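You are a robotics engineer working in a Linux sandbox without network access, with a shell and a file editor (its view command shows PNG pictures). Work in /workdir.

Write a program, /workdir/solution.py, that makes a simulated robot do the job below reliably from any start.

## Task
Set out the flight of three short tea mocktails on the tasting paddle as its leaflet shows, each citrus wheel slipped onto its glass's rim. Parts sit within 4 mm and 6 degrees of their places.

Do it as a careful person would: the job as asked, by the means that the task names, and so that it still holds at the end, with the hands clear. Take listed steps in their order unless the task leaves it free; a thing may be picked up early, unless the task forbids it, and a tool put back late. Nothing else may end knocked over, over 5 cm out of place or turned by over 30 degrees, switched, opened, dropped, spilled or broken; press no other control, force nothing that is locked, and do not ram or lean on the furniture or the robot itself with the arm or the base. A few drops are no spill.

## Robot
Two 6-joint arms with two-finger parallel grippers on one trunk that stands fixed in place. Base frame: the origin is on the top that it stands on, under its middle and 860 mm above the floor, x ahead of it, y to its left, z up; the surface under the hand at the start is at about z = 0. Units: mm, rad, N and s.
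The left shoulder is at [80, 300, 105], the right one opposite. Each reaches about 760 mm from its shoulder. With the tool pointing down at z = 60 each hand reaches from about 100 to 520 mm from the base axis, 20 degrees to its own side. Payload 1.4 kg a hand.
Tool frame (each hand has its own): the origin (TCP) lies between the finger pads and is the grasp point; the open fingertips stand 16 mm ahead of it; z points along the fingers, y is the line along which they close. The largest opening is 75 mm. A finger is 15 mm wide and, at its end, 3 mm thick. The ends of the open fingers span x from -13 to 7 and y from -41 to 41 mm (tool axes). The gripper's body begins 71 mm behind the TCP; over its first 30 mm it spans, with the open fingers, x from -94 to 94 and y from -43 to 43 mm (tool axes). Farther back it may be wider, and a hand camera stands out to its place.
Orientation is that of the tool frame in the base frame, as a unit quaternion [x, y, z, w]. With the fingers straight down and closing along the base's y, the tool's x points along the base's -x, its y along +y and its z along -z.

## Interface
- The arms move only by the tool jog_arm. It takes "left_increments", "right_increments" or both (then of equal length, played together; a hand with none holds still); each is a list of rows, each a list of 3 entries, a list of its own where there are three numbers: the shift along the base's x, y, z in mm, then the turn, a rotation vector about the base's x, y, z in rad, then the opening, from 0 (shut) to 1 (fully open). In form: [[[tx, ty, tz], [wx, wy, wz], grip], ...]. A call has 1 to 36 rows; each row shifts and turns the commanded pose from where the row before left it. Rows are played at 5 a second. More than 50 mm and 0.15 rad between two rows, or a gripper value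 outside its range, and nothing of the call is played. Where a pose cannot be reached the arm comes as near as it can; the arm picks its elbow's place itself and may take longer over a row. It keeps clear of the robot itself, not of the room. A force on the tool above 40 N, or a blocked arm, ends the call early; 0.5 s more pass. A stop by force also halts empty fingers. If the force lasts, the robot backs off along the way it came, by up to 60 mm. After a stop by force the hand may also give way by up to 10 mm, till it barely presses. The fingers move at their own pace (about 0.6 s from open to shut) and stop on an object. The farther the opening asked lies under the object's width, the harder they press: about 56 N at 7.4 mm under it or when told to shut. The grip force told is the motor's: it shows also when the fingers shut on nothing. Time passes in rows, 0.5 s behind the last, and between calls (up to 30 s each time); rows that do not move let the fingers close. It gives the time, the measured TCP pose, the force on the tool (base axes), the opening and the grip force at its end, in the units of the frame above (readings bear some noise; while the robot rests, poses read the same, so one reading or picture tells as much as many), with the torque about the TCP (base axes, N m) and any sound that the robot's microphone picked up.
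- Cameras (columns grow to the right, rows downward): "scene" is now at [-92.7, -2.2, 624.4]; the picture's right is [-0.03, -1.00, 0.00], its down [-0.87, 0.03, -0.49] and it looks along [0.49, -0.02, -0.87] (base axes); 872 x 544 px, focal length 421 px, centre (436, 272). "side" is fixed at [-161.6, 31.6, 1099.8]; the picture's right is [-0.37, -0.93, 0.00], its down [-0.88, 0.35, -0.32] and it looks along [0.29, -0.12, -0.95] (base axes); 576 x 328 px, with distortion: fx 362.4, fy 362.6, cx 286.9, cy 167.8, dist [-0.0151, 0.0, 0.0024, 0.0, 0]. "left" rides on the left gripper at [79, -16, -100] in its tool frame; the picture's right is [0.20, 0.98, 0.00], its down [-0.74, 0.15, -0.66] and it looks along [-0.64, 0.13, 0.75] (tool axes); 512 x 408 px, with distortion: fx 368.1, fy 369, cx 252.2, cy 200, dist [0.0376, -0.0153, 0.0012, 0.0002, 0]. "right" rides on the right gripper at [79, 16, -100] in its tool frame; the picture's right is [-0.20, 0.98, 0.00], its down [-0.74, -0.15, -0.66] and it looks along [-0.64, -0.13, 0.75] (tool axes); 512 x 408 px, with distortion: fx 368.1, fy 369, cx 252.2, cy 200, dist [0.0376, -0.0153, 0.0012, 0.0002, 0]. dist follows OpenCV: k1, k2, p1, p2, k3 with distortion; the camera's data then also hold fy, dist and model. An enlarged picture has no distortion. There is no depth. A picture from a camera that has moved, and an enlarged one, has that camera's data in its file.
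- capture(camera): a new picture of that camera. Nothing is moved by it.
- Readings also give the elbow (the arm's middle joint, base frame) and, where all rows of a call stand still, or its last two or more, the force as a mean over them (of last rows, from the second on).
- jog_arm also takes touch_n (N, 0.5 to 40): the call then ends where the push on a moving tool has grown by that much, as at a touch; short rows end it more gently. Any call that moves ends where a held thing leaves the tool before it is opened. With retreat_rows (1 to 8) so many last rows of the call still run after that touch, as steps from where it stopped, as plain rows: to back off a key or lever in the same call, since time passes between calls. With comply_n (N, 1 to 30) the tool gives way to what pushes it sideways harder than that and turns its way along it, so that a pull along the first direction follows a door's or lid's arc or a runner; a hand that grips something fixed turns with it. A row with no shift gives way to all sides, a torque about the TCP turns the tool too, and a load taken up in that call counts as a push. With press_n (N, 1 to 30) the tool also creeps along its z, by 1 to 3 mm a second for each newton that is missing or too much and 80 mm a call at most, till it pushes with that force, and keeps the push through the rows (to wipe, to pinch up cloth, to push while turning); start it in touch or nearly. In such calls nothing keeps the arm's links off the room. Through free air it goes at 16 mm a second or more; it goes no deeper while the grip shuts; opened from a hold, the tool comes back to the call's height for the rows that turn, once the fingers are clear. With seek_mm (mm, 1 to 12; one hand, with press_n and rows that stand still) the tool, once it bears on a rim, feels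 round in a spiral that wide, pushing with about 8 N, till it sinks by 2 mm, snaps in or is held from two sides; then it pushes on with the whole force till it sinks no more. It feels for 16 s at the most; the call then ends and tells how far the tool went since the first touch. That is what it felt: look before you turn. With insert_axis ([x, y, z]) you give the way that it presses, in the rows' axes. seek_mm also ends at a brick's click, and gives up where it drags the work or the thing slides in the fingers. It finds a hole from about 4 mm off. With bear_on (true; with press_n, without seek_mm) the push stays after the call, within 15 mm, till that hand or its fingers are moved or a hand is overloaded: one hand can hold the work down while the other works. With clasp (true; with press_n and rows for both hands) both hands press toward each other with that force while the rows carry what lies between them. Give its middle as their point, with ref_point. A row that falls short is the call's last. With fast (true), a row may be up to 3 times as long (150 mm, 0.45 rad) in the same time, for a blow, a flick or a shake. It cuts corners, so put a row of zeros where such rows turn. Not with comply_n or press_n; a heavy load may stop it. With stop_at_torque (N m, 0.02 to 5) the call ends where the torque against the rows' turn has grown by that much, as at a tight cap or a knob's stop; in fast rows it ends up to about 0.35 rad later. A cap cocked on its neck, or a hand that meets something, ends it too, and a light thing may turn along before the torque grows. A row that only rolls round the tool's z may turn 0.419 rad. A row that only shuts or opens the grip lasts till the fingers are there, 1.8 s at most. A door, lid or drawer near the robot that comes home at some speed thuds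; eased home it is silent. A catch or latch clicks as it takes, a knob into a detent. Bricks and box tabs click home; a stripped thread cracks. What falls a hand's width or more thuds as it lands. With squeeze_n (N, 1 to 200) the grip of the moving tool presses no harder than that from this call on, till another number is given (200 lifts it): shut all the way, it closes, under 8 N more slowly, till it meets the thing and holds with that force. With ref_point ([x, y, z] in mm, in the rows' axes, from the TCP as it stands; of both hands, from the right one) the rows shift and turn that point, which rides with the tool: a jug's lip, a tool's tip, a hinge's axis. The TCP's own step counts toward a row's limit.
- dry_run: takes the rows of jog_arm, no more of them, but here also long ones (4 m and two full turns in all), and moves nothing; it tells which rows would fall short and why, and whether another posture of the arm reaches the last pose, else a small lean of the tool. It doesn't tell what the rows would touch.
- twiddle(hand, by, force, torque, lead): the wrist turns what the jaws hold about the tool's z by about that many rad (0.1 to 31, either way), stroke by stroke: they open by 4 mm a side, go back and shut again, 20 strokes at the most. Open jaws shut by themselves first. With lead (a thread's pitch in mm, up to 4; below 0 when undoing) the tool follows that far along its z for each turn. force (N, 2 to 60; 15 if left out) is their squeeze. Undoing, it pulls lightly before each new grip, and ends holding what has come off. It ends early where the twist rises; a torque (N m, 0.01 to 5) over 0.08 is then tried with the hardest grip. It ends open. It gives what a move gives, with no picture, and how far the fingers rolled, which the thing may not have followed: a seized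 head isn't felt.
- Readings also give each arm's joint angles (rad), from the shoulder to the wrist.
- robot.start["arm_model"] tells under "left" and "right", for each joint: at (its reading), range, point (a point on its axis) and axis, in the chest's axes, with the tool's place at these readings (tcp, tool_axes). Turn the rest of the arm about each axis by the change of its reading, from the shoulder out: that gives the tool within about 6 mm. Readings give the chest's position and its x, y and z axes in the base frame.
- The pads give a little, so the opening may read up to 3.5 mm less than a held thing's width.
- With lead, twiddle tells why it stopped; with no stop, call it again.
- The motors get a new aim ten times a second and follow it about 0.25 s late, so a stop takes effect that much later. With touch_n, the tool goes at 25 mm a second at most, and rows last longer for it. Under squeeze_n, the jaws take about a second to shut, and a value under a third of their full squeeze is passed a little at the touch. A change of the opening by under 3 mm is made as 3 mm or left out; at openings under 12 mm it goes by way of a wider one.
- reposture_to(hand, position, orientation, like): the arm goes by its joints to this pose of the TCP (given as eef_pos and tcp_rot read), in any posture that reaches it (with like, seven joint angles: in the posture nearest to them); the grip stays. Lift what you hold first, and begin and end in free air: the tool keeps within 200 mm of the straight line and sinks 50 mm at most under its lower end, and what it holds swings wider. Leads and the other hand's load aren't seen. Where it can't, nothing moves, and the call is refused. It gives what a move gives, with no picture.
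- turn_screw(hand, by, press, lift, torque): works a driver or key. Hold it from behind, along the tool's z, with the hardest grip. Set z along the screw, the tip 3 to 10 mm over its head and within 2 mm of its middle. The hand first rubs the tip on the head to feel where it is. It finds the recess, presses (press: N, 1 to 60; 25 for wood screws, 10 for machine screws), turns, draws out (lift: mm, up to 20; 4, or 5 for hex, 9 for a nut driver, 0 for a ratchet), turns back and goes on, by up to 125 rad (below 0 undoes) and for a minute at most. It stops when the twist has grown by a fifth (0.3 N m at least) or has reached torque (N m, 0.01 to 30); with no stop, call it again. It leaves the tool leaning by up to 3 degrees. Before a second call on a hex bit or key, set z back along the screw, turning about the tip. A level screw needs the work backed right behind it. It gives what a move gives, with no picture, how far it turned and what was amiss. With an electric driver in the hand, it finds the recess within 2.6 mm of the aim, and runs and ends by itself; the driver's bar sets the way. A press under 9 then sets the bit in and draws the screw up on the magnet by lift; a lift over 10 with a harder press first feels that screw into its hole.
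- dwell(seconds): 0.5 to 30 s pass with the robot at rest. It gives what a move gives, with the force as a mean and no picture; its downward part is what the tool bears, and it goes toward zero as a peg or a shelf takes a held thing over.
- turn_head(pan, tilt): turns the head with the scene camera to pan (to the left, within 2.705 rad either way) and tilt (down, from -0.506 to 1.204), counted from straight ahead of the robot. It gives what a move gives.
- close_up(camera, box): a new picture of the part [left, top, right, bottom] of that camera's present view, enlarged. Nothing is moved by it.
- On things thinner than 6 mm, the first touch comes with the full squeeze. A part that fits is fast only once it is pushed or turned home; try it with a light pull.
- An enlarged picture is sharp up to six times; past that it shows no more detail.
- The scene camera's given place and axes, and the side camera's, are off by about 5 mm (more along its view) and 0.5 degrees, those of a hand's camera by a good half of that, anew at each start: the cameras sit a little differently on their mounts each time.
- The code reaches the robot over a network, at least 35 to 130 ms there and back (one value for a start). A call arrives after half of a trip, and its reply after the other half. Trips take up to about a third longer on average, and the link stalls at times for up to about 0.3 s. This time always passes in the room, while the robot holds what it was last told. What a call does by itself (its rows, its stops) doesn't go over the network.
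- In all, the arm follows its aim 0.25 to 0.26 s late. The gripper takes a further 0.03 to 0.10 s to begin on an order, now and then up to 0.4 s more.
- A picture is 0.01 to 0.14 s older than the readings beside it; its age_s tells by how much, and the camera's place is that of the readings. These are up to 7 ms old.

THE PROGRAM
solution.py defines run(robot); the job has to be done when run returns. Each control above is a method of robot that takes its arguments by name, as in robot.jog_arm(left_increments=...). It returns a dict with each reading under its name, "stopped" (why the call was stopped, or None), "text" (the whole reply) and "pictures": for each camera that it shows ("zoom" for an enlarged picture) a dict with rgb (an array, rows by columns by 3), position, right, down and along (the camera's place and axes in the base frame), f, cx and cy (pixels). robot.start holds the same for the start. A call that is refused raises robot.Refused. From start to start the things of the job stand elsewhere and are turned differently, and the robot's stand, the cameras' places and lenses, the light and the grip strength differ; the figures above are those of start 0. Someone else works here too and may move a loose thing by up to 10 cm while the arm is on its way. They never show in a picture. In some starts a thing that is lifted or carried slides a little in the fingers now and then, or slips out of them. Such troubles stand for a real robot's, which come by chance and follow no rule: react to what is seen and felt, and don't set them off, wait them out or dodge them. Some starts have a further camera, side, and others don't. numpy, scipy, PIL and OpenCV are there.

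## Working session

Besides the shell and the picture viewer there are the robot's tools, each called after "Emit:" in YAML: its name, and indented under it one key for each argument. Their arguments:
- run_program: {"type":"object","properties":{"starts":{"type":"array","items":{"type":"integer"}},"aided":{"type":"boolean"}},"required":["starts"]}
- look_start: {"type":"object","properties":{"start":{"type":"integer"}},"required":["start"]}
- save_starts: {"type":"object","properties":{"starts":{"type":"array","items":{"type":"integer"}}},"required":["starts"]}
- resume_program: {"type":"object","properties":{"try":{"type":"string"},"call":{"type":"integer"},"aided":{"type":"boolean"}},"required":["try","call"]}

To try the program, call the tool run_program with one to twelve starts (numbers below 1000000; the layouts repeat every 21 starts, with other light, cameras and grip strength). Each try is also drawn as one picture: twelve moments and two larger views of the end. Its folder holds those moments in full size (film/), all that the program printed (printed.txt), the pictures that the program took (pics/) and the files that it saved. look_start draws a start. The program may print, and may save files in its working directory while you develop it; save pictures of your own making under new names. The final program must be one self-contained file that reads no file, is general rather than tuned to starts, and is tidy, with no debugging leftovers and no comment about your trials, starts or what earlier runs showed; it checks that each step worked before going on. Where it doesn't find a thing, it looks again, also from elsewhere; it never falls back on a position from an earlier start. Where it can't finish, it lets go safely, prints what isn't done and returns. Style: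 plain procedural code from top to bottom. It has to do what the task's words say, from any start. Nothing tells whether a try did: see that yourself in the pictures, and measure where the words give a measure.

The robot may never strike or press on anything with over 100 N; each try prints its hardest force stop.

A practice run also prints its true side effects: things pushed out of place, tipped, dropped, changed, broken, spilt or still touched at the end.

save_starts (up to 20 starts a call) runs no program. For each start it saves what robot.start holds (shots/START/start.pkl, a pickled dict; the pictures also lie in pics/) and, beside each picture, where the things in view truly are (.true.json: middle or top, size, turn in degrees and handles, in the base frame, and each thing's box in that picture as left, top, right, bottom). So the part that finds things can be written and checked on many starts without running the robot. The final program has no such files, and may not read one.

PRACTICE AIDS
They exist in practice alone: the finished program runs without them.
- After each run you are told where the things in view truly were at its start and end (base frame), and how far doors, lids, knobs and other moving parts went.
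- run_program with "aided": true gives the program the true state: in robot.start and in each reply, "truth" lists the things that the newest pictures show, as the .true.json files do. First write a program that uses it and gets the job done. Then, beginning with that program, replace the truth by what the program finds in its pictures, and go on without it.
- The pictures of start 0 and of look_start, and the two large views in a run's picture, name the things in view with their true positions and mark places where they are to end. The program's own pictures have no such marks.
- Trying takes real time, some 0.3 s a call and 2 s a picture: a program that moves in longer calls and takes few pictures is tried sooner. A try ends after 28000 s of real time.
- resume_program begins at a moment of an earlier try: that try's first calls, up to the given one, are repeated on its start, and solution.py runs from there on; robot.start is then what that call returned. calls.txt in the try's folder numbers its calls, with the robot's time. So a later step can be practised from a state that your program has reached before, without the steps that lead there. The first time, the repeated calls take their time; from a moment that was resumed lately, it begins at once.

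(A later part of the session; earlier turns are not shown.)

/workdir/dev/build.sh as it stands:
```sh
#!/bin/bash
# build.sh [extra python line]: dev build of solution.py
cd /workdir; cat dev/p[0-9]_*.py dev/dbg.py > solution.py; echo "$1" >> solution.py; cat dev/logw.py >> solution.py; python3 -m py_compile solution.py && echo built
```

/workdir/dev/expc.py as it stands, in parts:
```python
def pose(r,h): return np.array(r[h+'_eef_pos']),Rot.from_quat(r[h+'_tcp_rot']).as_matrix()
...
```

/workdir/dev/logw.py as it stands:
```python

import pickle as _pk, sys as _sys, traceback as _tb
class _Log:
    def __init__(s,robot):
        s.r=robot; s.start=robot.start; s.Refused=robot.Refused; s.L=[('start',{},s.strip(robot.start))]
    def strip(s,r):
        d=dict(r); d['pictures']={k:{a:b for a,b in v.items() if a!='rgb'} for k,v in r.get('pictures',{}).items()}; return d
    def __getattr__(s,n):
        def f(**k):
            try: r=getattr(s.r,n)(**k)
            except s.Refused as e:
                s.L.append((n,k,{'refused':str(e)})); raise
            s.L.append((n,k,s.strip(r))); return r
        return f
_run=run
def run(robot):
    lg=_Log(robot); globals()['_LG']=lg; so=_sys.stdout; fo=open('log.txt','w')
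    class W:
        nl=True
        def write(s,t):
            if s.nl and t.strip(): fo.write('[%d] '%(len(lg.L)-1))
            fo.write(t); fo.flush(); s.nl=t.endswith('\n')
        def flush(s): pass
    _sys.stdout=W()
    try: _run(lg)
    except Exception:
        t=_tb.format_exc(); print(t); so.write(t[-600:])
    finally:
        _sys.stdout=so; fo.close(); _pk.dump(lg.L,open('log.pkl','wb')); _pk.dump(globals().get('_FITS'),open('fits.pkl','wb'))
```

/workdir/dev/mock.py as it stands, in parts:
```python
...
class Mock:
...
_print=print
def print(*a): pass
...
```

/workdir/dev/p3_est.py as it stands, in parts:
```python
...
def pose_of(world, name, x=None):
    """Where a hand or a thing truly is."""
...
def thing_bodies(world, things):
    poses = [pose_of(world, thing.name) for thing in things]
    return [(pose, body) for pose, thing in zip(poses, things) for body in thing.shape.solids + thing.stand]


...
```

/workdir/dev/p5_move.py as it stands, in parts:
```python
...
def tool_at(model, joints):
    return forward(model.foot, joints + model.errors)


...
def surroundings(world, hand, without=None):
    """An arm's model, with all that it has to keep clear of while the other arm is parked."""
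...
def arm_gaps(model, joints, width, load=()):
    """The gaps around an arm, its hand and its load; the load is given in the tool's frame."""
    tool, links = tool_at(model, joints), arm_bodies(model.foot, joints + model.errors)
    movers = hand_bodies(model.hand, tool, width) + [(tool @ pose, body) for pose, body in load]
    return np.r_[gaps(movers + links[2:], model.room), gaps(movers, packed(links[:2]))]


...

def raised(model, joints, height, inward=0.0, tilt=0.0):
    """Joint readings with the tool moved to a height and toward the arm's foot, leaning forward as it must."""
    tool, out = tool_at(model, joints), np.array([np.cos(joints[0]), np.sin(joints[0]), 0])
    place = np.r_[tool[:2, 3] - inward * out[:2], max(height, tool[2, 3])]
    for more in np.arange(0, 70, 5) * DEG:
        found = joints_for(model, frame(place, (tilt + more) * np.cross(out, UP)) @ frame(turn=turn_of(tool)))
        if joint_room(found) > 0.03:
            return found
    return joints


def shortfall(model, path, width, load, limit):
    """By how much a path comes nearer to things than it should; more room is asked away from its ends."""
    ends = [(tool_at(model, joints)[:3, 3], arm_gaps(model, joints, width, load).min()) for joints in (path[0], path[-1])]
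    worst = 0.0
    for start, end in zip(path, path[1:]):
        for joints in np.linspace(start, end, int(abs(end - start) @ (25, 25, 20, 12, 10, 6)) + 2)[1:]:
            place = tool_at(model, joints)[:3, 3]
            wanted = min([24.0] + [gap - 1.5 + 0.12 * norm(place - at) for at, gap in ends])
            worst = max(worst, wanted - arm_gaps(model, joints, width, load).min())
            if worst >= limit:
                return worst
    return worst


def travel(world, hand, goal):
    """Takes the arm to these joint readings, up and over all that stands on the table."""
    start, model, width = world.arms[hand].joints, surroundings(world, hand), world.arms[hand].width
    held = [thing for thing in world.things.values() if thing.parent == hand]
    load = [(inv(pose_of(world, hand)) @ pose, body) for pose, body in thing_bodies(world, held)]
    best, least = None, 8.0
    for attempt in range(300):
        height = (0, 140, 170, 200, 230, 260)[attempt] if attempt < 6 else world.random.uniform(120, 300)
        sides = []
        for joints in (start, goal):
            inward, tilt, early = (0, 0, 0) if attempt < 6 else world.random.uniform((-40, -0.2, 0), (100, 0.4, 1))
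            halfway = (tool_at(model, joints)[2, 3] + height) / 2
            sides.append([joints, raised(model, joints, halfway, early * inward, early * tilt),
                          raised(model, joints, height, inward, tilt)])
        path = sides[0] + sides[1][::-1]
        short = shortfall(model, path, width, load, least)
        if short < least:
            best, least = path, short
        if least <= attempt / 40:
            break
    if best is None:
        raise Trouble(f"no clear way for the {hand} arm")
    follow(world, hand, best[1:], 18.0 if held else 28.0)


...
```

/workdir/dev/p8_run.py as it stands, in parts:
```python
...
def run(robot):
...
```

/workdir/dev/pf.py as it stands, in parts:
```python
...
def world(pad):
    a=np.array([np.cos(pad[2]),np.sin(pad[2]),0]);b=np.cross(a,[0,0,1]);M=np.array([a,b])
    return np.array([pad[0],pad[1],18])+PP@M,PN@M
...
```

```bash
cd /workdir; cat > tmp/t1.py <<'EOF'
import sys;__name__='x';exec(open('/workdir/dev/mock.py').read())
S=int(sys.argv[1])
def travel(w,h,g):
    start, model, width = w.arms[h].joints, surroundings(w, h), w.arms[h].width
    held = [thing for thing in w.things.values() if thing.parent == h]
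    load = [(inv(pose_of(w, h)) @ pose, body) for pose, body in thing_bodies(w, held)]
    t=time.time()
    try: _travel(w,h,g)
    finally:
      if time.time()-t>4:
        _print(h,start,g,tool_at(model,start)[:3,3],tool_at(model,g)[:3,3],len(model.room.radii))
        for H in (170,230):
          path=[start,raised(model,start,H),raised(model,g,H),g]
          for a,b in zip(path,path[1:]):
            for q in np.linspace(a,b,5):
                G=arm_gaps(model,q,width,load);k=G.argmin();_print(tool_at(model,q)[:3,3].round(),q,G.min().round(1),k,model.room.middles[k].round() if k<len(model.room.radii) else 'self')
        sys.exit()
R=Mock(pickle.load(open(f'/workdir/shots/{S}/start.pkl','rb')));run(R)
EOF
export OMP_NUM_THREADS=1 OPENBLAS_NUM_THREADS=1; python3 tmp/t1.py 0 | head -16;  python3 tmp/t1.py 1 | head -31
```

```text
left [ 2.18 -0.2   1.59  1.31 -0.    0.  ] [-1.45  0.44  1.2   1.41 -0.   -1.19] [-89.13 512.98 230.  ] [ 64.25 -89.1  145.  ] 70
[-89. 513. 230.] [ 2.18 -0.2   1.59  1.31 -0.    0.  ] 30.0 0 [333.  21.   9.]
[-89. 513. 230.] [ 2.18 -0.2   1.59  1.31 -0.    0.  ] 30.0 0 [333.  21.   9.]
[-89. 513. 230.] [ 2.18 -0.2   1.59  1.31 -0.    0.  ] 30.0 0 [333.  21.   9.]
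[-89. 513. 230.] [ 2.18 -0.2   1.59  1.31 -0.    0.  ] 30.0 0 [333.  21.   9.]
[-89. 513. 230.] [ 2.18 -0.2   1.59  1.31 -0.    0.  ] 30.0 0 [333.  21.   9.]
[-89. 513. 230.] [ 2.18 -0.2   1.59  1.31 -0.    0.  ] 30.0 0 [333.  21.   9.]
[157. 571. 221.] [ 1.27 -0.06  1.49  1.33 -0.   -0.3 ] 30.0 0 [333.  21.   9.]
[367. 390. 209.] [ 0.36  0.09  1.4   1.35 -0.   -0.6 ] 30.0 0 [333.  21.   9.]
[344.  88. 192.] [-0.55  0.23  1.3   1.37 -0.   -0.89] 30.0 0 [333.  21.   9.]
[ 64. -89. 170.] [-1.45  0.37  1.2   1.39 -0.   -1.19] 6.0 67 [-47.   0. 300.]
[ 64. -89. 170.] [-1.45  0.37  1.2   1.39 -0.   -1.19] 6.0 67 [-47.   0. 300.]
[ 64. -89. 164.] [-1.45  0.39  1.2   1.4  -0.   -1.19] 8.7 67 [-47.   0. 300.]
[ 64. -89. 157.] [-1.45  0.41  1.2   1.4  -0.   -1.19] 11.3 67 [-47.   0. 300.]
[ 64. -89. 151.] [-1.45  0.43  1.2   1.41 -0.   -1.19] 13.9 67 [-47.   0. 300.]
[ 64. -89. 145.] [-1.45  0.44  1.2   1.41 -0.   -1.19] 15.5 67 [-47.   0. 300.]
right [-1.1  -0.47  2.08  1.37  0.08  0.46] [-1.1  -0.42  2.28  1.13  0.08  0.46] [ 132.22 -427.81  145.  ] [ 139.   -441.19   88.82] 70
[ 132. -428.  145.] [-1.1  -0.47  2.08  1.37  0.08  0.46] 30.0 0 [336. -99.   9.]
[ 132. -428.  151.] [-1.1  -0.46  2.06  1.39  0.08  0.46] 30.0 0 [336. -99.   9.]
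[ 132. -428.  158.] [-1.1  -0.46  2.03  1.42  0.08  0.46] 30.0 0 [336. -99.   9.]
[ 132. -428.  164.] [-1.1  -0.45  2.    1.44  0.08  0.46] 30.0 0 [336. -99.   9.]
[ 132. -428.  170.] [-1.1  -0.45  1.97  1.46  0.08  0.46] 30.0 0 [336. -99.   9.]
[ 132. -428.  170.] [-1.1  -0.45  1.97  1.46  0.08  0.46] 30.0 0 [336. -99.   9.]
[ 134. -431.  170.] [-1.1  -0.43  1.96  1.46  0.08  0.46] 30.0 0 [336. -99.   9.]
[ 136. -434.  170.] [-1.1  -0.42  1.95  1.45  0.08  0.46] 30.0 0 [336. -99.   9.]
[ 137. -438.  170.] [-1.1  -0.4   1.95  1.44  0.08  0.46] 30.0 0 [336. -99.   9.]
[ 139. -441.  170.] [-1.1  -0.39  1.94  1.44  0.08  0.46] 30.0 0 [336. -99.   9.]
[ 139. -441.  170.] [-1.1  -0.39  1.94  1.44  0.08  0.46] 30.0 0 [336. -99.   9.]
[ 140. -443.  150.] [-1.1  -0.4   2.02  1.36  0.08  0.46] 30.0 0 [336. -99.   9.]
[ 140. -444.  130.] [-1.1  -0.41  2.11  1.28  0.08  0.46] 19.3 41 [ 139. -449.   84.]
[ 140. -443.  109.] [-1.1  -0.42  2.2   1.2   0.08  0.46] 19.7 41 [ 139. -449.   84.]
[ 139. -441.   89.] [-1.1  -0.42  2.28  1.13  0.08  0.46] 20.2 40 [ 139. -449.   36.]
[ 132. -428.  145.] [-1.1  -0.47  2.08  1.37  0.08  0.46] 30.0 0 [336. -99.   9.]
[ 134. -431.  166.] [-1.1  -0.5   2.01  1.4   0.08  0.46] 30.0 0 [336. -99.   9.]
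[ 134. -432.  188.] [-1.1  -0.52  1.94  1.44  0.08  0.46] 30.0 0 [336. -99.   9.]
[ 134. -431.  209.] [-1.1  -0.55  1.87  1.47  0.08  0.46] 30.0 0 [336. -99.   9.]
[ 132. -428.  230.] [-1.1  -0.58  1.8   1.5   0.08  0.46] 30.0 0 [336. -99.   9.]
[ 132. -428.  230.] [-1.1  -0.58  1.8   1.5   0.08  0.46] 30.0 0 [336. -99.   9.]
[ 134. -431.  230.] [-1.1  -0.57  1.79  1.5   0.08  0.46] 30.0 0 [336. -99.   9.]
[ 136. -434.  230.] [-1.1  -0.56  1.79  1.49  0.08  0.46] 30.0 0 [336. -99.   9.]
[ 137. -438.  230.] [-1.1  -0.54  1.79  1.48  0.08  0.46] 30.0 0 [336. -99.   9.]
[ 139. -441.  230.] [-1.1  -0.53  1.78  1.47  0.08  0.46] 30.0 0 [336. -99.   9.]
[ 139. -441.  230.] [-1.1  -0.53  1.78  1.47  0.08  0.46] 30.0 0 [336. -99.   9.]
[ 143. -449.  196.] [-1.1  -0.5   1.91  1.39  0.08  0.46] 30.0 0 [336. -99.   9.]
[ 144. -451.  161.] [-1.1  -0.48  2.03  1.3   0.08  0.46] 30.0 0 [336. -99.   9.]
[ 143. -449.  125.] [-1.1  -0.45  2.16  1.21  0.08  0.46] 16.3 41 [ 139. -449.   84.]
[ 139. -441.   89.] [-1.1  -0.42  2.28  1.13  0.08  0.46] 20.2 40 [ 139. -449.   36.]
```

```bash
cd /workdir; python3 - <<'EOF'
s=open('dev/p5_move.py').read()
s=s.replace("wanted = min([24.0] + [gap - 1.5 + 0.12 * norm(place - at) for at, gap in ends])","wanted = min([22.0] + [0.65 * gap - 1.0 + 0.1 * norm(place - at) for at, gap in ends])")
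s=s.replace('''            inward, tilt, early = (0, 0, 0) if attempt < 6 else world.random.uniform((-40, -0.2, 0), (100, 0.4, 1))
            halfway = (tool_at(model, joints)[2, 3] + height) / 2
            sides.append([joints, raised(model, joints, halfway, early * inward, early * tilt),
                          raised(model, joints, height, inward, tilt)])
''','''            aside = world.random.uniform((-40, -0.2, -0.3), (100, 0.4, 0.3)) * (attempt >= 6)
            halfway = (tool_at(model, joints)[2, 3] + height) / 2
            sides.append([joints, raised(model, joints, halfway, *(world.random.uniform() * aside)),
                          raised(model, joints, height, *aside)])
''')
s=s.replace('''def raised(model, joints, height, inward=0.0, tilt=0.0):
    """Joint readings with the tool moved to a height and toward the arm's foot, leaning forward as it must."""
''','''def raised(model, joints, height, inward=0.0, tilt=0.0, swing=0.0):
    """Joint readings with the tool moved to a height and toward the arm's foot, leaning forward as it must."""
    joints = joints + (swing, 0, 0, 0, 0, 0)
''')
open('dev/p5_move.py','w').write(s)
EOF
export OMP_NUM_THREADS=1 OPENBLAS_NUM_THREADS=1; (timeout 550 python3 dev/mock.py 0 1 2 3 4 5 6 7 8 9 > tmp/m1.txt 2>&1 &  timeout 550 python3 dev/mock.py 10 11 12 13 14 15 16 17 18 19 > tmp/m2.txt 2>&1; wait); cat tmp/m1.txt tmp/m2.txt;  dev/build.sh "ONLY=('flask','glass','ball','wheel','card')"
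```

```text
0 (23s) fL0/1 fR10/0 fR10/0 gL20/1 gL10/1 gL10/0 bL10/20 bL10/20 bL5/20 wR30/8 wR10/7 wR10/7 cL41/9 cR34/9 cR27/12 65s 669
1 !! Trouble('no clear way for the left arm') line [108, 94] 28s 4
2 (9s) (22s) fL27/2 fR10/0 fR15/1 gL20/1 gL10/0 gL10/0 bR5/20 bL10/20 bL15/20 wR20/7 wR10/6 wR10/7 cL41/9 cR27/12 cR41/8 77s 675
3 !! Trouble('no clear way for the left arm') line [108, 94] 25s 4
4 !! Trouble('no clear way for the right arm') line [108, 94] 28s 9
5 !! Trouble('no clear way for the right arm') line [108, 94] 27s 11
6 (22s) fL20/1 fR10/0 fR10/0 gR10/0 gL10/0 gL10/0 bL10/20 bL10/20 bL10/20 wR30/8 wR10/7 wR10/7 cL41/9 cR34/9 cR27/12 54s 668
7 !! Trouble('no clear way for the right arm') line [108, 94] 19s 10
8 !! Trouble('no clear way for the left arm') line [108, 94] 17s 4
9 !! Trouble('no clear way for the left arm') line [108, 94] 17s 4
10 !! Trouble('no clear way for the left arm') line [108, 94] 18s 4
11 !! Trouble('no clear way for the right arm') line [108, 94] 20s 9
12 (8s) (13s) fR20/0 fR10/0 fR10/0 gR20/0 gL10/0 gL10/0 bR5/20 bL10/20 bL15/20 wR20/7 wR10/6 wR10/7 cR34/9 cL41/8 cR27/12 64s 666
13 !! Trouble('no clear way for the left arm') line [108, 94] 27s 4
14 !! Trouble('no clear way for the left arm') line [108, 94] 26s 4
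15 !! Trouble('no clear way for the right arm') line [108, 94] 24s 9
16 !! Trouble('no clear way for the left arm') line [108, 94] 27s 4
17 (9s) (14s) fR20/0 fR10/0 fR10/0 gR10/0 gL10/0 gL10/0 bL5/20 bL10/20 bL15/20 wR20/7 wR10/6 wR10/7 cL41/9 cR34/9 cR27/12 68s 665
18 !! Trouble('no clear way for the right arm') line [108, 94] 19s 9
19 !! Trouble('no clear way for the right arm') line [108, 94] 20s 9
built
```

Emit:
run_program:
  starts: [0]
  aided: true

```text
start 0: the program ran to its end; ended at 618 s after 480 calls; force stops 0; side effects: none; picture: runs/014_start0/film.png
truly, at the start (base frame, mm): tasting paddle middle [332.0, -9.0, 9.0], turned -92.0 degrees; small tulip glass middle [400.0, 229.0, 45.0], turned -12.0 degrees; ice ball middle [319.0, 243.0, 15.0], turned 102.0 degrees; orange wheel middle [335.0, -280.0, 27.0], turned -88.0 degrees; red mocktail flask middle [66.0, -104.0, 49.0], turned 22.0 degrees; red name card middle [460.0, 15.0, 26.0], turned -90.0 degrees; small tulip glass middle [317.0, 351.0, 45.0], turned -83.0 degrees; ice ball middle [382.0, 454.0, 15.0], turned -25.0 degrees; lemon wheel middle [219.0, -285.0, 27.0], turned -88.0 degrees; yellow mocktail flask middle [268.0, -449.0, 49.0], turned 3.0 degrees; yellow name card middle [459.0, -61.0, 26.0], turned -90.0 degrees; small tulip glass middle [398.0, 318.0, 45.0], turned -80.0 degrees; ice ball middle [107.0, 103.0, 15.0], turned 100.0 degrees; lime wheel middle [277.0, -283.0, 27.0], turned -88.0 degrees; green mocktail flask middle [446.0, -297.0, 49.0], turned 177.0 degrees; green name card middle [460.0, 91.0, 26.0], turned -90.0 degrees
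truly, at the end (base frame, mm): tasting paddle middle [332.0, -9.0, 9.0], turned -92.0 degrees; small tulip glass middle [313.0, 23.0, 59.0], turned -13.0 degrees; ice ball middle [319.0, 243.0, 15.0], turned 102.0 degrees; orange wheel middle [335.0, -280.0, 27.0], turned -88.0 degrees; red mocktail flask middle [385.0, 119.0, 57.0], turned 5.0 degrees; red name card middle [460.0, 15.0, 26.0], turned -90.0 degrees; small tulip glass middle [313.0, -79.0, 57.0], turned -129.0 degrees; ice ball middle [382.0, 454.0, 15.0], turned -25.0 degrees; lemon wheel middle [219.0, -285.0, 27.0], turned -88.0 degrees; yellow mocktail flask middle [381.0, 19.0, 57.0], turned 76.0 degrees; yellow name card middle [459.0, -61.0, 26.0], turned -90.0 degrees; small tulip glass middle [320.0, 122.0, 57.0], turned -67.0 degrees; ice ball middle [313.0, -77.0, 39.0], turned 69.0 degrees; lime wheel middle [277.0, -283.0, 27.0], turned -88.0 degrees; green mocktail flask middle [378.0, -80.0, 57.0], turned -155.0 degrees; green name card middle [460.0, 91.0, 26.0], turned -90.0 degrees
Traceback (most recent call last):
  File "solution.py", line 1177, in run
    try: _run(lg)
         ~~~~^^^^
  File "solution.py", line 1104, in run
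    print('==', thing.name, column, plan.hand, round(plan.cost, 1), 'tilt', round(np.arccos(-(plan.turn @ plan.grip)[2, 2]) / DEG))
                                    ^^^^^^^^^
AttributeError: 'types.SimpleNamespace' object has no attribute 'hand'
```

```bash
cd /workdir; tail -n +14 runs/014_start0/log.txt | grep -v "travel\|paddle" | cut -c1-130 | head -150
```

```text
[25] == red flask 0 left 1.4 tilt 0
    l red flask  0.52/94 [-2.3 -0.9  4.7 -0.8  0.3 -0.1] err [-0.1 -0.2  0. ] tilt 0/0.0
    l red flask  0.47/101 [ 1.2  0.1 -0.3  0.  -0.1  0. ] err [ 0.  -0.2  0. ] tilt 0/0.0
[38]   glide 0.6 0.5 in 7
    l red flask  0.48/101 [-0.2  0.3  0.1  0.   0.1 -0.1] err [ 0.1 -0.2  0. ] tilt 0/0.0
[44]   glide 0.4 0.2 in 5
[45]   shut 37.1 26.8
[50]   glide 0.3 0.7 in 5
    l red flask  0.46/79 [-0.3 -0.2  1.8 -0.7  1.3 -0.1] err [0.2 0.7 0.7] tilt 0/1.4
    l red flask  0.44/77 [ 0.2 -0.1 -0.1 -0.1  0.1  0. ] err [ 1.9 -1.2 -2.1] tilt 0/0.7
    s red flask  0.31/66 [-0.5  0.3  1.1 -0.1 -0.8 -0.1] err [ 1.2 -0.2 -1.1] tilt 0/0.3
[54]   offset [-0.7 -0.3 28.4]
[64]   glide -0.5 0.3 in 10
    l red flask  0.34/78 [-0. -0.  0. -0.  0.  0.] err [ 1.8  0.  -0.9] tilt 1/0.5
    s red flask  0.32/65 [-0.2  0.2  0.5  0.1 -0.1 -0. ] err [ 1.5  0.3 -0.4] tilt 1/0.6
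[66]   offset [-0.   0.4 15.1]
[75]   glide 0.0 0.4 in 9
[75]   down [-0.3 -0.2  0. ]
    l red flask  0.49/63 [-0.9  0.6  0.5  0.4 -0.1  0. ] err [0.  0.2 0.1] tilt 1/0.8
    s red flask  0.38/46 [ 0.3 -0.1 -0.3  0.  -0.1  0. ] err [ 0.2 -0.  -0.2] tilt 1/0.9
[77]   seat [-0.9 -0.5  0.3]
[86]   glide 0.4 0.2 in 8
    l red flask  0.41/82 [ 0.2 -1.  -0.1 -0.1 -0.2  0. ] err [-0.5 -0.  -0.6] tilt 0/0.3
    s red flask  0.46/75 [ 0.  -0.1 -0.1 -0.  -0.   0. ] err [-0.5  0.  -0.7] tilt 0/0.3
[88]   left [ 0.2 -1.1 -0.2 -0.1 -0.3  0. ]
[88] == yellow flask 1 right 0.1 tilt 10
    r yellow flask  0.51/107 [-2.  -3.7  1.6 -1.5  0.   0. ] err [-0.4  1.  -0. ] tilt 0/0.0
    r yellow flask  0.45/104 [-0.8 -1.1 -0.7 -0.3  0.1 -0.1] err [-0.5  1.  -0. ] tilt 0/0.0
[102]   glide -0.9 0.4 in 7
    r yellow flask  0.45/104 [-0.5  0.1 -0.8  0.1  0.1 -0.1] err [-0.5  0.9 -0. ] tilt 0/0.0
[108]   glide -0.3 0.7 in 5
[109]   shut 36.9 26.9
[114]   glide -0.5 0.6 in 5
    r yellow flask  0.49/75 [-0.1  0.1  1.6  0.1 -0.2 -0. ] err [-0.5 -0.1  0.7] tilt 0/0.6
    r yellow flask  0.55/74 [ 0.7  0.1 -0.8  0.3  0.8 -0. ] err [ 1.9  0.3 -0.4] tilt 2/1.9
    s yellow flask  0.33/29 [ 0.  -0.1  0.1  0.  -0.   0. ] err [ 2.   0.2 -1.3] tilt 2/1.8
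[119]   offset [ 2.7 -1.9 21.2]
[128]   glide -0.6 0.4 in 9
    r yellow flask  0.53/74 [-0.  -0.  -0.1  0.   0.1 -0. ] err [ 1.3  0.8 -0.6] tilt 1/0.6
    s yellow flask  0.52/27 [ 0.  -0.1  0.1  0.  -0.1  0. ] err [ 1.2 -0.3 -0.4] tilt 1/0.5
[130]   offset [ 0.6  1.3 14.1]
[135]   glide -1.6 0.4 in 5
    r yellow flask  0.54/74 [-0.  -0.  -0.  -0.   0.1 -0. ] err [ 0.9 -0.  -0.3] tilt 1/0.7
    s yellow flask  0.49/25 [ 0.  -0.1  0.1  0.  -0.1  0. ] err [ 0.9 -0.1 -0.3] tilt 1/0.6
[137]   offset [ 0.6 -0.1 13.3]
[146]   glide -0.5 0.3 in 9
[146]   down [ 0.3  0.1 -0.5]
    r yellow flask  0.54/56 [-2.   0.2 -0.3  0.1  1.3  0. ] err [ 0.5 -0.7 -1.3] tilt 1/1.6
    s yellow flask NO 0.15/14 [-0.1  0.  -0.   0.   0.1  0. ] err [ 0.5 -0.7 -1.3] tilt 1/1.6
[148]   seat [ 0.6 -1.4 -0.8]
[158]   glide -0.7 0.5 in 9
    r yellow flask  0.54/86 [-1.   1.1 -1.4 -0.   0.4  0.1] err [ 1.9  0.7 -1.8] tilt 0/0.4
    s yellow flask  0.37/47 [0.  0.1 0.3 0.5 0.1 0.1] err [ 1.6  0.5 -1.5] tilt 0/0.7
[160]   left [-0.9  1.2 -1.   0.5  0.5  0.2]
[160] == green flask 2 right 0.1 tilt 10
    r green flask  0.53/103 [ 1.2 -1.7 -0.3 -0.1 -0.2 -0.1] err [-0.6  0.4 -0. ] tilt 0/0.0
    r green flask  0.51/104 [ 0.4 -1.4 -1.6 -0.1  0.1 -0.1] err [-0.5  0.1 -0. ] tilt 0/0.0
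[172]   glide -0.5 0.1 in 7
    r green flask  0.48/104 [-0.3  0.  -1.   0.1  0.1 -0. ] err [-0.5  0.  -0. ] tilt 0/0.0
[178]   glide -1.0 0.3 in 5
[179]   shut 36.9 26.0
[185]   glide -0.5 0.2 in 6
    r green flask  0.58/77 [-0.6 -0.2  0.9 -0.1  0.5  0. ] err [-0.3  0.7 -0.5] tilt 0/0.1
    r green flask  0.48/75 [-0.   0.1  0.5 -0.  -0.6 -0. ] err [ 0.7 -0.4  0.7] tilt 1/0.6
    s green flask  0.36/57 [ 0.3  0.1 -0.2 -0.  -0.1 -0. ] err [-0.2 -0.1  0.6] tilt 1/0.6
[189]   offset [-0.2 -2.3 29.1]
[199]   glide -0.2 0.2 in 10
    r green flask  0.48/75 [-0.1 -0.   0.  -0.   0.1  0. ] err [ 0.3 -0.6  0.1] tilt 0/0.6
    s green flask  0.42/57 [ 0.1  0.1 -0.2 -0.   0.  -0. ] err [ 0.4 -0.5 -0.1] tilt 0/0.6
[201]   offset [-0.8  0.5 15.4]
[209]   glide 0.7 0.3 in 8
[209]   down [-0.1  0.2  0.7]
    r green flask  0.59/58 [ 1.1  0.  -0.2  0.2 -0.2 -0. ] err [ 0.4 -0.5  0. ] tilt 0/0.7
    s green flask  0.40/37 [-0.1 -0.1  0.1 -0.1 -0.1  0. ] err [ 0.4 -0.5  0.1] tilt 0/0.8
[211]   seat [-0.9  1.6  1.6]
[220]   glide 0.2 0.5 in 8
    r green flask  0.56/86 [-0.9  1.7 -1.1  0.   0.1 -0. ] err [ 1.8 -0.1 -1.5] tilt 0/0.1
    s green flask  0.37/59 [-0.   0.1  0.2  0.3  0.1 -0. ] err [ 1.6 -0.2 -1.3] tilt 0/0.4
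[222]   left [-0.9  1.7 -0.8  0.4  0.2 -0.1]
[222] == glass 2 2 left 0.5 tilt 20
    l glass 2  0.49/125 [ 2.2  1.3  1.1  0.1 -0.2  0. ] err [-1.  -1.1 -0. ] tilt 0/0.0
    l glass 2  0.55/109 [ 0.9 -0.2  0.3 -0.  -0.1  0.1] err [-0.9 -1.1 -0. ] tilt 0/0.0
[236]   glide -0.7 0.9 in 7
    l glass 2  0.44/116 [-1.7  0.5 -0.5 -0.1  0.3  0.1] err [-1.  -0.8 -0. ] tilt 0/0.0
[242]   glide 0.5 0.1 in 5
[243]   shut 56.0 16.7
[247]   glide 0.5 0.4 in 4
    l glass 2  0.66/116 [-1.8  0.   0.3 -0.1  1.7  0. ] err [-0.1  0.  -0.3] tilt 0/1.3
    l glass 2  0.49/115 [ 0.4  0.4 -0.2  0.3  0.1 -0. ] err [ 0.3  0.9 -0.8] tilt 0/1.4
    s glass 2  0.36/91 [ 0.6 -0.1 -0.3  0.  -0.2  0.1] err [ 0.6  0.5 -1.2] tilt 0/1.2
[252]   offset [-2.7 -2.8 20.9]
[259]   glide -0.7 0.2 in 7
    l glass 2  0.46/118 [-0. -0. -0. -0.  0.  0.] err [-0.4  0.1 -0.8] tilt 1/0.5
    s glass 2  0.38/90 [ 0.1 -0.  -0.1  0.  -0.1  0. ] err [-0.4  0.  -0.8] tilt 1/0.4
[261]   offset [-0.8 -0.4 12.2]
[274]   glide 1.1 3.9 in 13
[274]   down [3.2 2.2 1.1]
    l glass 2  0.48/107 [-4.6 -0.5 -0.  -0.3  2.4  0. ] err [-0.7  0.1 -0.4] tilt 1/0.3
    s glass 2  0.45/73 [ 0.5  0.1 -0.3  0.   0.  -0. ] err [-0.3 -0.2 -0.7] tilt 1/0.3
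[276]   seat [-0.3 -0.4  1.3]
[287]   glide -0.4 0.6 in 10
    l glass 2  0.44/113 [-0.3 -0.3  0.7 -1.1  1.2  0.1] err [ 0.5 -0.1 -1.4] tilt 0/1.6
    s glass 2  0.47/88 [-0.1 -0.7  0.2 -0.  -0.   0. ] err [-0.2  0.1 -1.1] tilt 0/1.6
[289]   left [-0.4 -0.9  0.9 -1.1  1.1  0.2]
[289] == glass 1 1 left 0.7 tilt 10
    l glass 1  0.46/142 [ 0.8 -2.1  0.1 -0.2 -0.  -0.1] err [-0.7  0.3 -0. ] tilt 0/0.0
    l glass 1  0.53/133 [ 0.9 -0.4 -0.2 -0.  -0.1 -0. ] err [-0.5  0.3 -0. ] tilt 0/0.0
[301]   glide 0.1 0.6 in 7
    l glass 1  0.43/137 [ 0.   0.   0.3  0.  -0.1 -0. ] err [-0.6  0.2 -0. ] tilt 0/0.0
[307]   glide -0.5 0.6 in 5
[308]   shut 55.6 16.5
[313]   glide 0.7 0.5 in 5
    l glass 1  0.50/130 [-0.2 -0.   0.6  0.   0.4  0. ] err [0.9 0.3 0.7] tilt 0/0.2
    l glass 1  0.46/130 [-4.  -0.8 -0.6 -0.5  2.4  0.1] err [-1.7  1.6 -0.2] tilt 1/3.1
    s glass 1  0.35/98 [ 0.3 -0.1 -0.3  0.   0.1 -0. ] err [-1.5  1.3 -0.5] tilt 1/3.2
[317]   offset [-1.8 -7.2 23.5]
[326]   glide 0.4 0.5 in 9
    l glass 1  0.47/130 [-0.1 -0.   0.  -0.  -0.   0.1] err [-1.8  0.7 -0.7] tilt 2/0.4
    s glass 1  0.35/95 [ 0.3 -0.3 -0.3  0.  -0.   0. ] err [-1.8  0.3 -1. ] tilt 2/0.3
[328]   offset [ 0.2 -0.6 13. ]
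[340]   glide 2.7 3.8 in 12
[340]   down [-1.7 -3.4  2.7]
    l glass 1  0.46/116 [ 6.9  1.2  0.5  0.6 -3.9 -0.1] err [-0.2 -0.3 -1.2] tilt 5/3.5
    s glass 1  0.56/77 [-0.   0.1  0.2  0.  -0.1 -0.1] err [-0.2 -0.1 -1. ] tilt 5/3.6
[342]   seat [2.5 2.5 5.1]
[344]   glide 34.5 4.5 in 1
    l glass 1  0.43/122 [-1.  -0.3  3.5  5.6 -2.4  0. ] err [-2.1  1.4 -0.9] tilt 9/6.1
    s glass 1  0.40/89 [-0.1  0.1  0.   0.1  0.1  0.2] err [-2.   1.5 -0.8] tilt 9/6.1
[346]   left [-1.  -0.1  3.4  5.7 -2.3  0.2]
[346] == glass 3 0 left 0.6 tilt 10
    l glass 3  0.46/134 [-2.3 -1.8 -0.2 -0.   0.2 -0.1] err [-0.2  0.1  0. ] tilt 0/0.0
    l glass 3  0.51/138 [ 0.8 -0.5  0.7 -0.1 -0.2 -0. ] err [-0.2 -0.   0. ] tilt 0/0.0
[358]   glide 0.4 0.4 in 7
    l glass 3  0.47/138 [-0.6  0.4 -0.3  0.   0.1  0. ] err [-0.4  0.   0. ] tilt 0/0.0
[364]   glide -0.1 0.8 in 5
[365]   shut 55.8 15.8
[370]   glide -0.2 0.5 in 5
    l glass 3  0.52/130 [ 0.1  0.2  0.3  0.1 -0.3 -0. ] err [-0.1 -0.5 -0. ] tilt 0/0.4
    l glass 3  0.41/131 [-0.4 -0.1  0.2 -0.1  0.1  0. ] err [-0.7 -0.7  0.9] tilt 1/1.0
    s glass 3  0.43/66 [-0.  -0.   0.1 -0.   0.1 -0. ] err [-0.6 -0.7  1. ] tilt 1/1.1
[374]   offset [ 0.7 -4.4 27. ]
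[385]   glide -0.7 0.5 in 11
    l glass 3  0.41/130 [-0.  0. -0.  0.  0.  0.] err [-0.6 -0.4  0.4] tilt 1/0.4
    s glass 3  0.46/65 [-0.   0.1  0.1 -0.   0.  -0. ] err [-0.6 -0.3  0.5] tilt 1/0.4
[387]   offset [-0.3 -0.  12.5]
[398]   glide -0.1 0.6 in 11
[398]   down [ 0.4  0.4 -0.1]
    l glass 3  0.45/116 [-2.2  0.7  0.6  0.4  1.6 -0.1] err [-1.1 -0.7 -0.8] tilt 0/1.6
    s glass 3  0.50/46 [-0.4  0.1  0.1  0.1  0.2 -0. ] err [-1.3 -0.7 -0.8] tilt 0/1.7
[400]   seat [ 0.4 -1.8  1.3]
```

View /workdir/runs/014_start0/film.png

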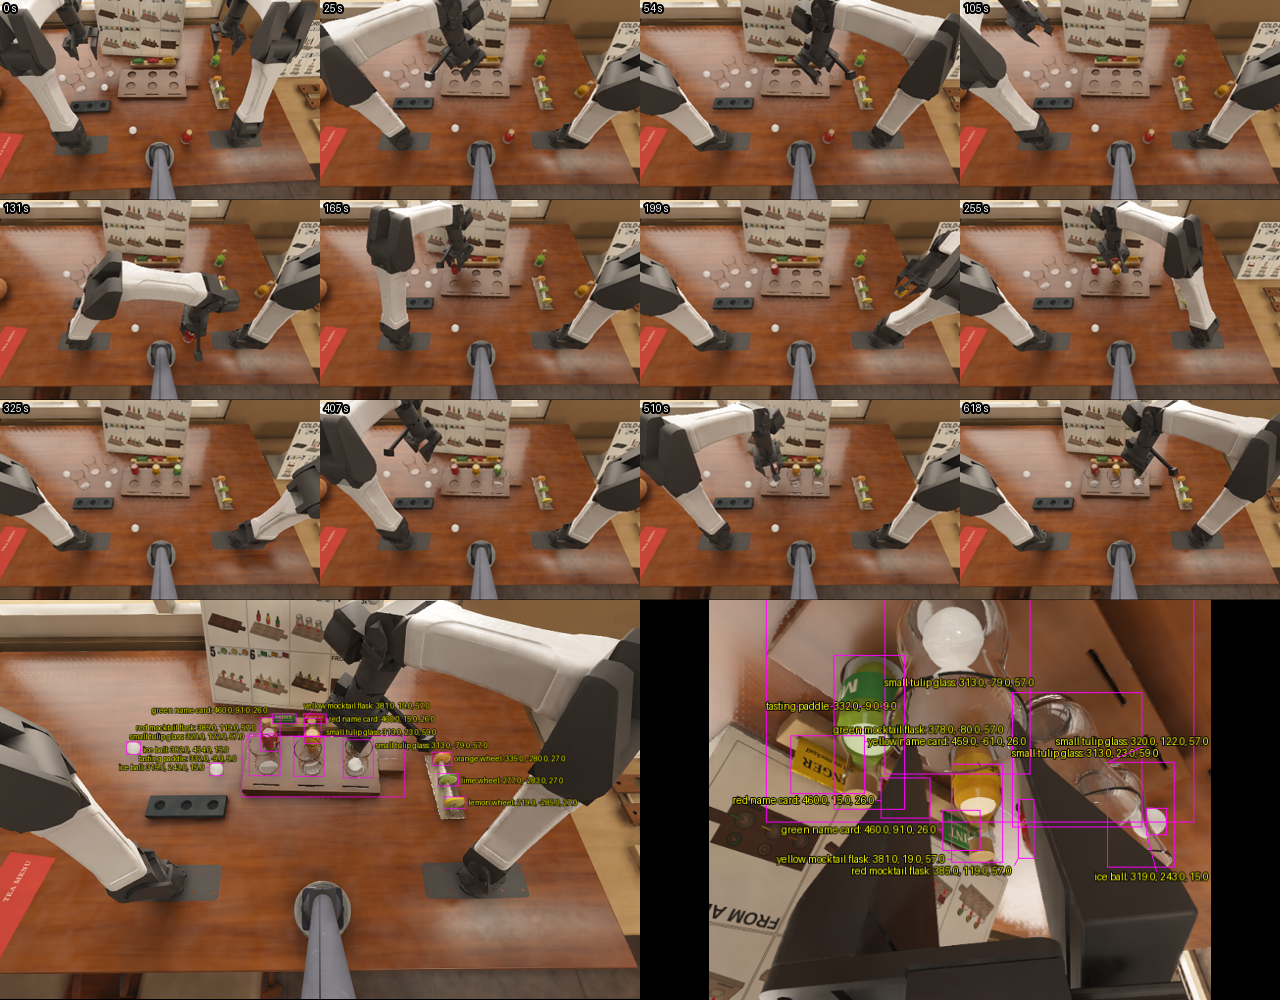

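```bash
cd /workdir; grep -n "close_up" runs/014_start0/calls.txt | sed -n '1,3p'; python3 - <<'EOF'
import pickle
L=pickle.load(open('runs/014_start0/log.pkl','rb'))
print([(i,l[1].get('camera','')[0]) for i,l in enumerate(L) if i and l[2].get('pictures') and 220<i])
EOF
python3 dev/ov.py 014 3 510 314 327 328 314n 327n 328n; tail -n +14 runs/014_start0/log.txt | grep -v "travel\|paddle" | cut -c1-130 | sed -n '151,200p'
```

```text
5:5 13.9 s close_up
6:6 15.0 s close_up
7:7 16.1 s close_up
[(221, 'r'), (222, 's'), (227, 'l'), (229, 'l'), (237, 'l'), (248, 'l'), (251, 'l'), (252, 's'), (260, 'l'), (261, 's'), (275, 'l'), (276, 's'), (288, 'l'), (289, 's'), (292, 'l'), (294, 'l'), (302, 'l'), (314, 'l'), (316, 'l'), (317, 's'), (327, 'l'), (328, 's'), (341, 'l'), (342, 's'), (345, 'l'), (346, 's'), (349, 'l'), (351, 'l'), (359, 'l'), (371, 'l'), (373, 'l'), (374, 's'), (386, 'l'), (387, 's'), (399, 'l'), (400, 's'), (404, 'l'), (405, 's'), (411, 'r'), (413, 'r'), (421, 'r'), (434, 'r'), (436, 'r'), (437, 's'), (448, 'r'), (449, 's'), (468, 'r'), (469, 's'), (479, 'r'), (480, 's')]
[403]   glide 28.7 1.3 in 2
    l glass 3  0.49/128 [-0.3 -0.4  1.2 -1.   0.2  0. ] err [-0.5 -0.4 -0.9] tilt 0/1.0
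    s glass 3  0.46/58 [ 0.1 -0.3 -0.1 -0.1 -0.1 -0.1] err [-0.7 -0.4 -1. ] tilt 0/1.1
[405]   left [-0.2 -0.7  1.1 -1.1  0.1 -0.1]
[405] == ball 3 2 right 21.1 tilt 5
    r ball 3  0.93/40 [ 1.  -0.3  1.7  0.2 -0.1 -0. ] err [ 0.2 -0.8  0. ] tilt 0/0.0
    r ball 3  0.89/40 [ 0.4 -1.2  1.1 -0.   0.  -0. ] err [ 0.4 -1.2  0. ] tilt 0/0.0
[420]   glide -0.1 0.2 in 7
    r ball 3  0.93/40 [ 0.2 -0.9  0.5 -0.1  0.1 -0. ] err [ 0.6 -1.4  0. ] tilt 0/0.0
[426]   glide 0.4 0.5 in 5
[427]   shut 29.0 11.5
[433]   glide 0.2 0.9 in 6
    r ball 3  0.93/27 [-0.   0.1  1.1  0.  -0.1  0. ] err [ 0.3 -0.5  0.9] tilt 0/5.0
    r ball 3  0.69/27 [-0.3  0.1  0.5  0.   0.1  0. ] err [-0.5 -1.2  0.9] tilt 10/14.3
    s ball 3 hidden
[437]   offset [ 4.7 -0.3 51.9]
[447]   glide -0.2 0.3 in 10
    r ball 3  0.70/27 [ 0.1 -0.  -0.1 -0.   0.1  0. ] err [-0.4 -0.6  0.9] tilt 10/14.6
    s ball 3 hidden
[449]   offset [ 0.1  0.7 37.9]
[467]   glide -0.0 0.4 in 18
[467]   down [-0.2 -0.3  8. ]
    r ball 3  0.83/27 [-0.  -0.1  0.1 -0.   0.  -0. ] err [-0.3 -1.7  1.8] tilt 10/14.8
    s ball 3 hidden
[469]   seat [ 0.2 -0.2  8.7]
[478]   glide 0.4 0.4 in 8
    r ball 3  0.51/40 [-0.1  1.2  0.7 -0.  -0.  -0. ] err [ 0.1 -1.3 -1.3] tilt 12/0.0
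    s ball 3  0.36/40 [-0.6  0.5 -0.8  0.1  0.   0. ] err [ 0.6 -0.8 -2.1] tilt 12/0.1
[480]   left [-0.7  1.6 -0.1  0.1  0.   0. ]
[480] Traceback (most recent call last):
  File "solution.py", line 1177, in run
    try: _run(lg)
         ~~~~^^^^
  File "solution.py", line 1104, in run
    print('==', thing.name, column, plan.hand, round(plan.cost, 1), 'tilt', round(np.arccos(-(plan.turn @ plan.grip)[2, 2]) / DEG)
                                    ^^^^^^^^^
AttributeError: 'types.SimpleNamespace' object has no attribute 'hand'
```

View /workdir/tmp/a.png

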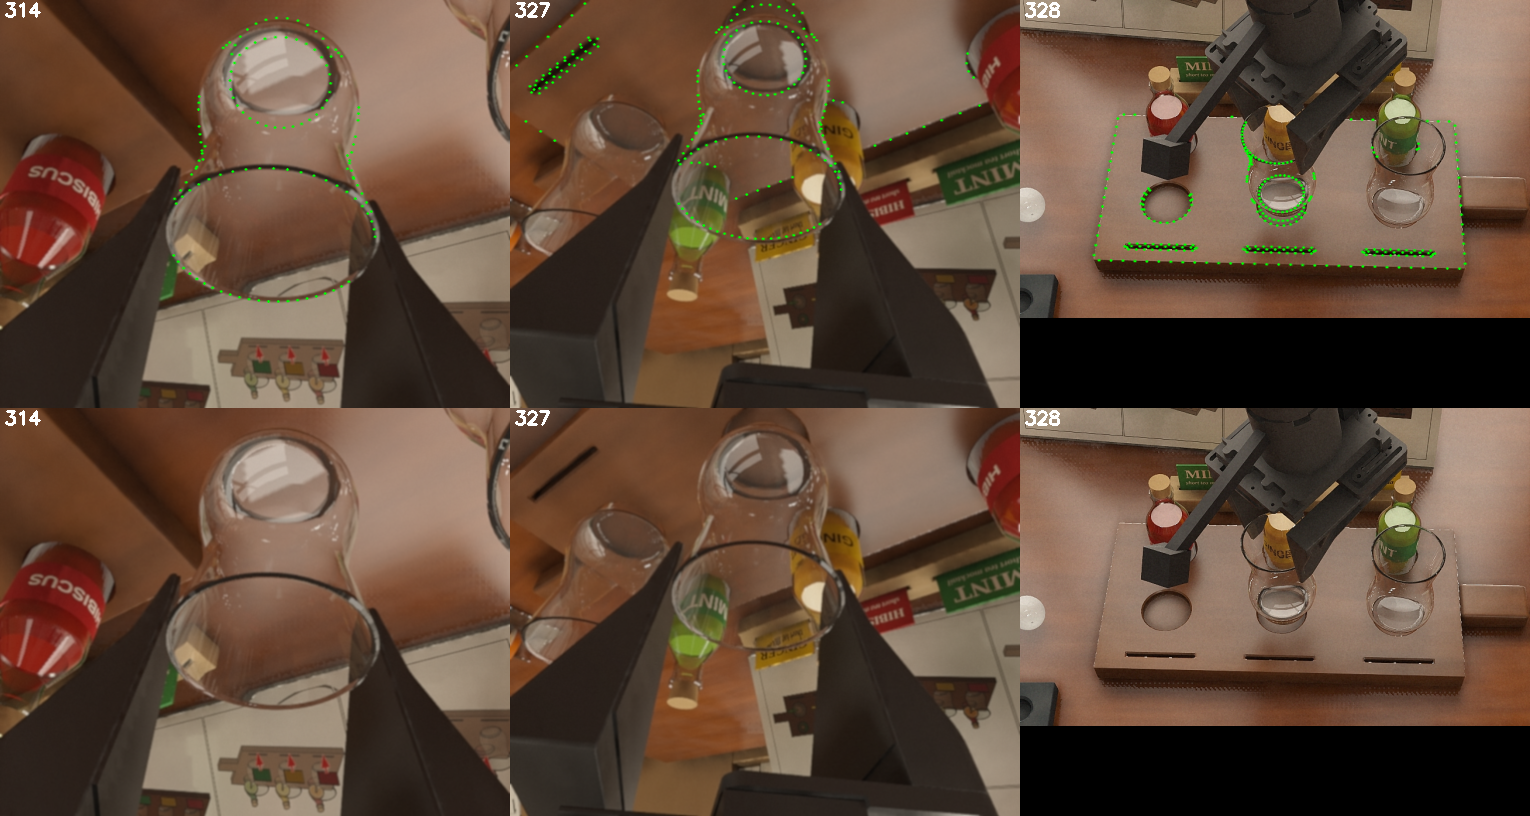

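```bash
cd /workdir; python3 dev/ov.py 014 3 512 227n 229n 237n 227 229 237
```

```text
(no output)
```

View /workdir/tmp/a.png

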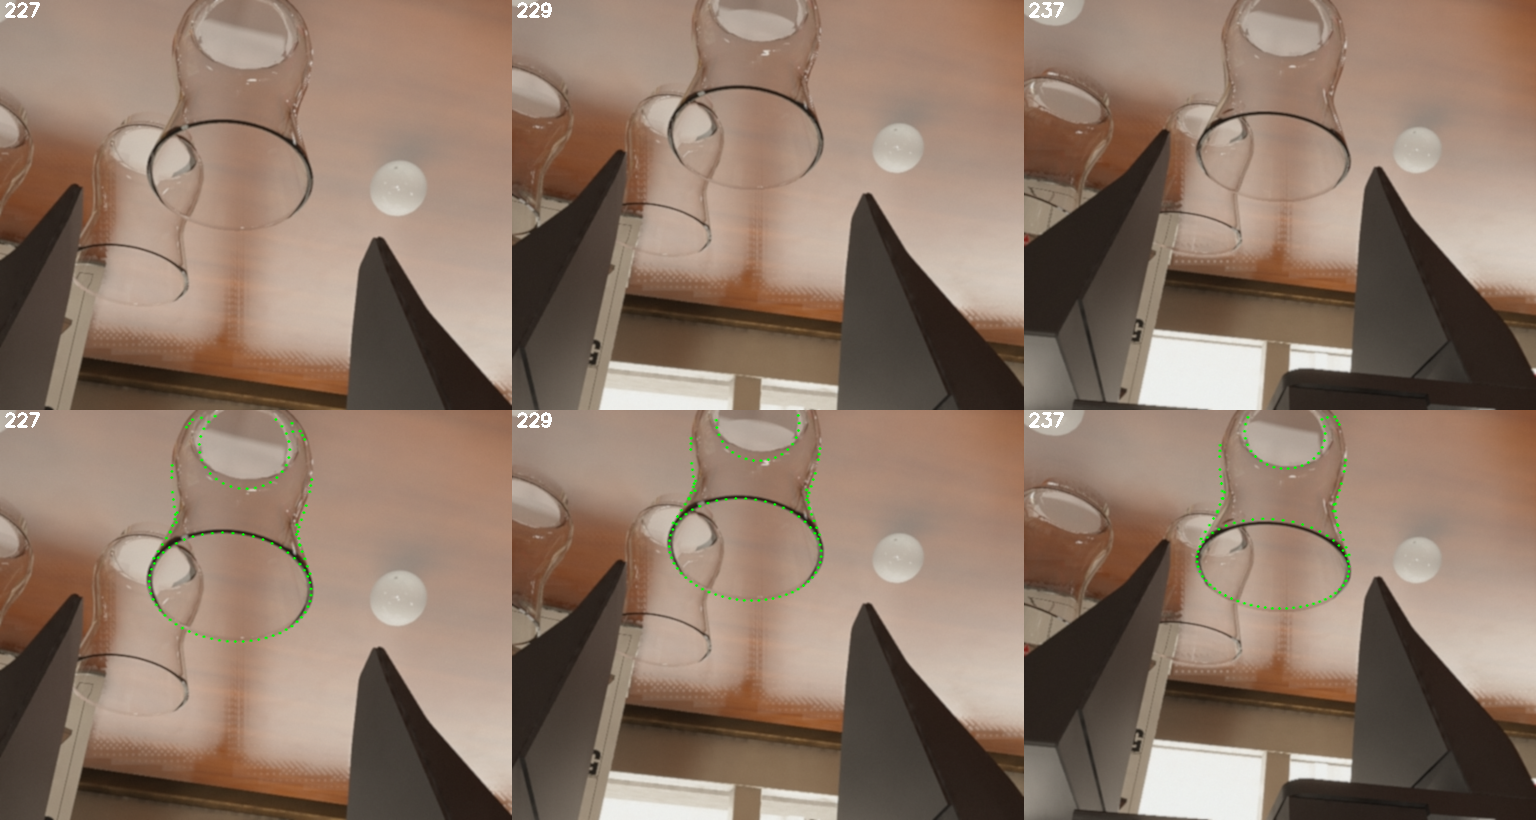

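```bash
cd /workdir; cat >> dev/dbg.py <<'EOF'
# event log for offline replay of the estimator
_EV=[];_DEPTH=[0]
def _event(name,pack):
    f=globals()[name]
    def g(world,*a,**k):
        if not _DEPTH[0]: _EV.append((name,len(_LG.L)-1,pack(world,*a,**k)))
        _DEPTH[0]+=1
        try: return f(world,*a,**k)
        finally: _DEPTH[0]-=1
    globals()[name]=g
_event('note_readings',lambda w,r:None)
_event('put',lambda w,t,par,pose,dev:(t.name,t.kind,bool(t.stand),par,pose.copy(),np.array(dev)))
_event('loosen',lambda w,n,dev,about=np.eye(4):(n,np.array(dev),about.copy()))
_event('observe',lambda w,p,t:(p.camera,p.call,t.name,w.cameras['scene'].mount))
_event('observe_fingers',lambda w,p:(p.camera,p.call))
EOF
sed -i "s|_pk.dump(globals().get('_FITS'),open('fits.pkl','wb'))|_pk.dump(globals().get('_FITS'),open('fits.pkl','wb')); _pk.dump(globals().get('_EV'),open('events.pkl','wb'))|" dev/logw.py
dev/build.sh "ONLY=('flask','glass','ball','wheel','card')"
cat > tmp/rr.py <<'EOF'
import sys,os,pickle,glob,cv2,numpy as np
run='/workdir/runs/014_start0';G={};exec(open('/workdir/dev/off.py').read(),G);C=G['calls'](run)
class R:
    Refused=ValueError;start=C[0][2];i=0
    def __getattr__(s,n):
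        def f(**k):
            s.i+=1;m,a,r,fn=C[s.i];assert m==n,(s.i,m,n)
            if fn:
                for v in r['pictures'].values(): v['rgb']=cv2.imread(fn)[:,:,::-1].copy()
            return r
        return f
os.makedirs('/workdir/tmp/rr',exist_ok=True);os.chdir('/workdir/tmp/rr');S={};exec(open('/workdir/solution.py').read(),S);S['run'](R())
EOF
export OMP_NUM_THREADS=1 OPENBLAS_NUM_THREADS=1; time python3 tmp/rr.py | tail -3; tail -5 tmp/rr/log.txt; cp tmp/rr/events.pkl runs/014_start0/
```

```text
built
  File "<string>", line 1192, in run
  File "<string>", line 1104, in run
AttributeError: 'types.SimpleNamespace' object has no attribute 'hand'
[480] Traceback (most recent call last):
  File "<string>", line 1192, in run
  File "<string>", line 1104, in run
AttributeError: 'types.SimpleNamespace' object has no attribute 'hand'

real	0m55.746s
user	0m55.123s
sys	0m1.071s
```

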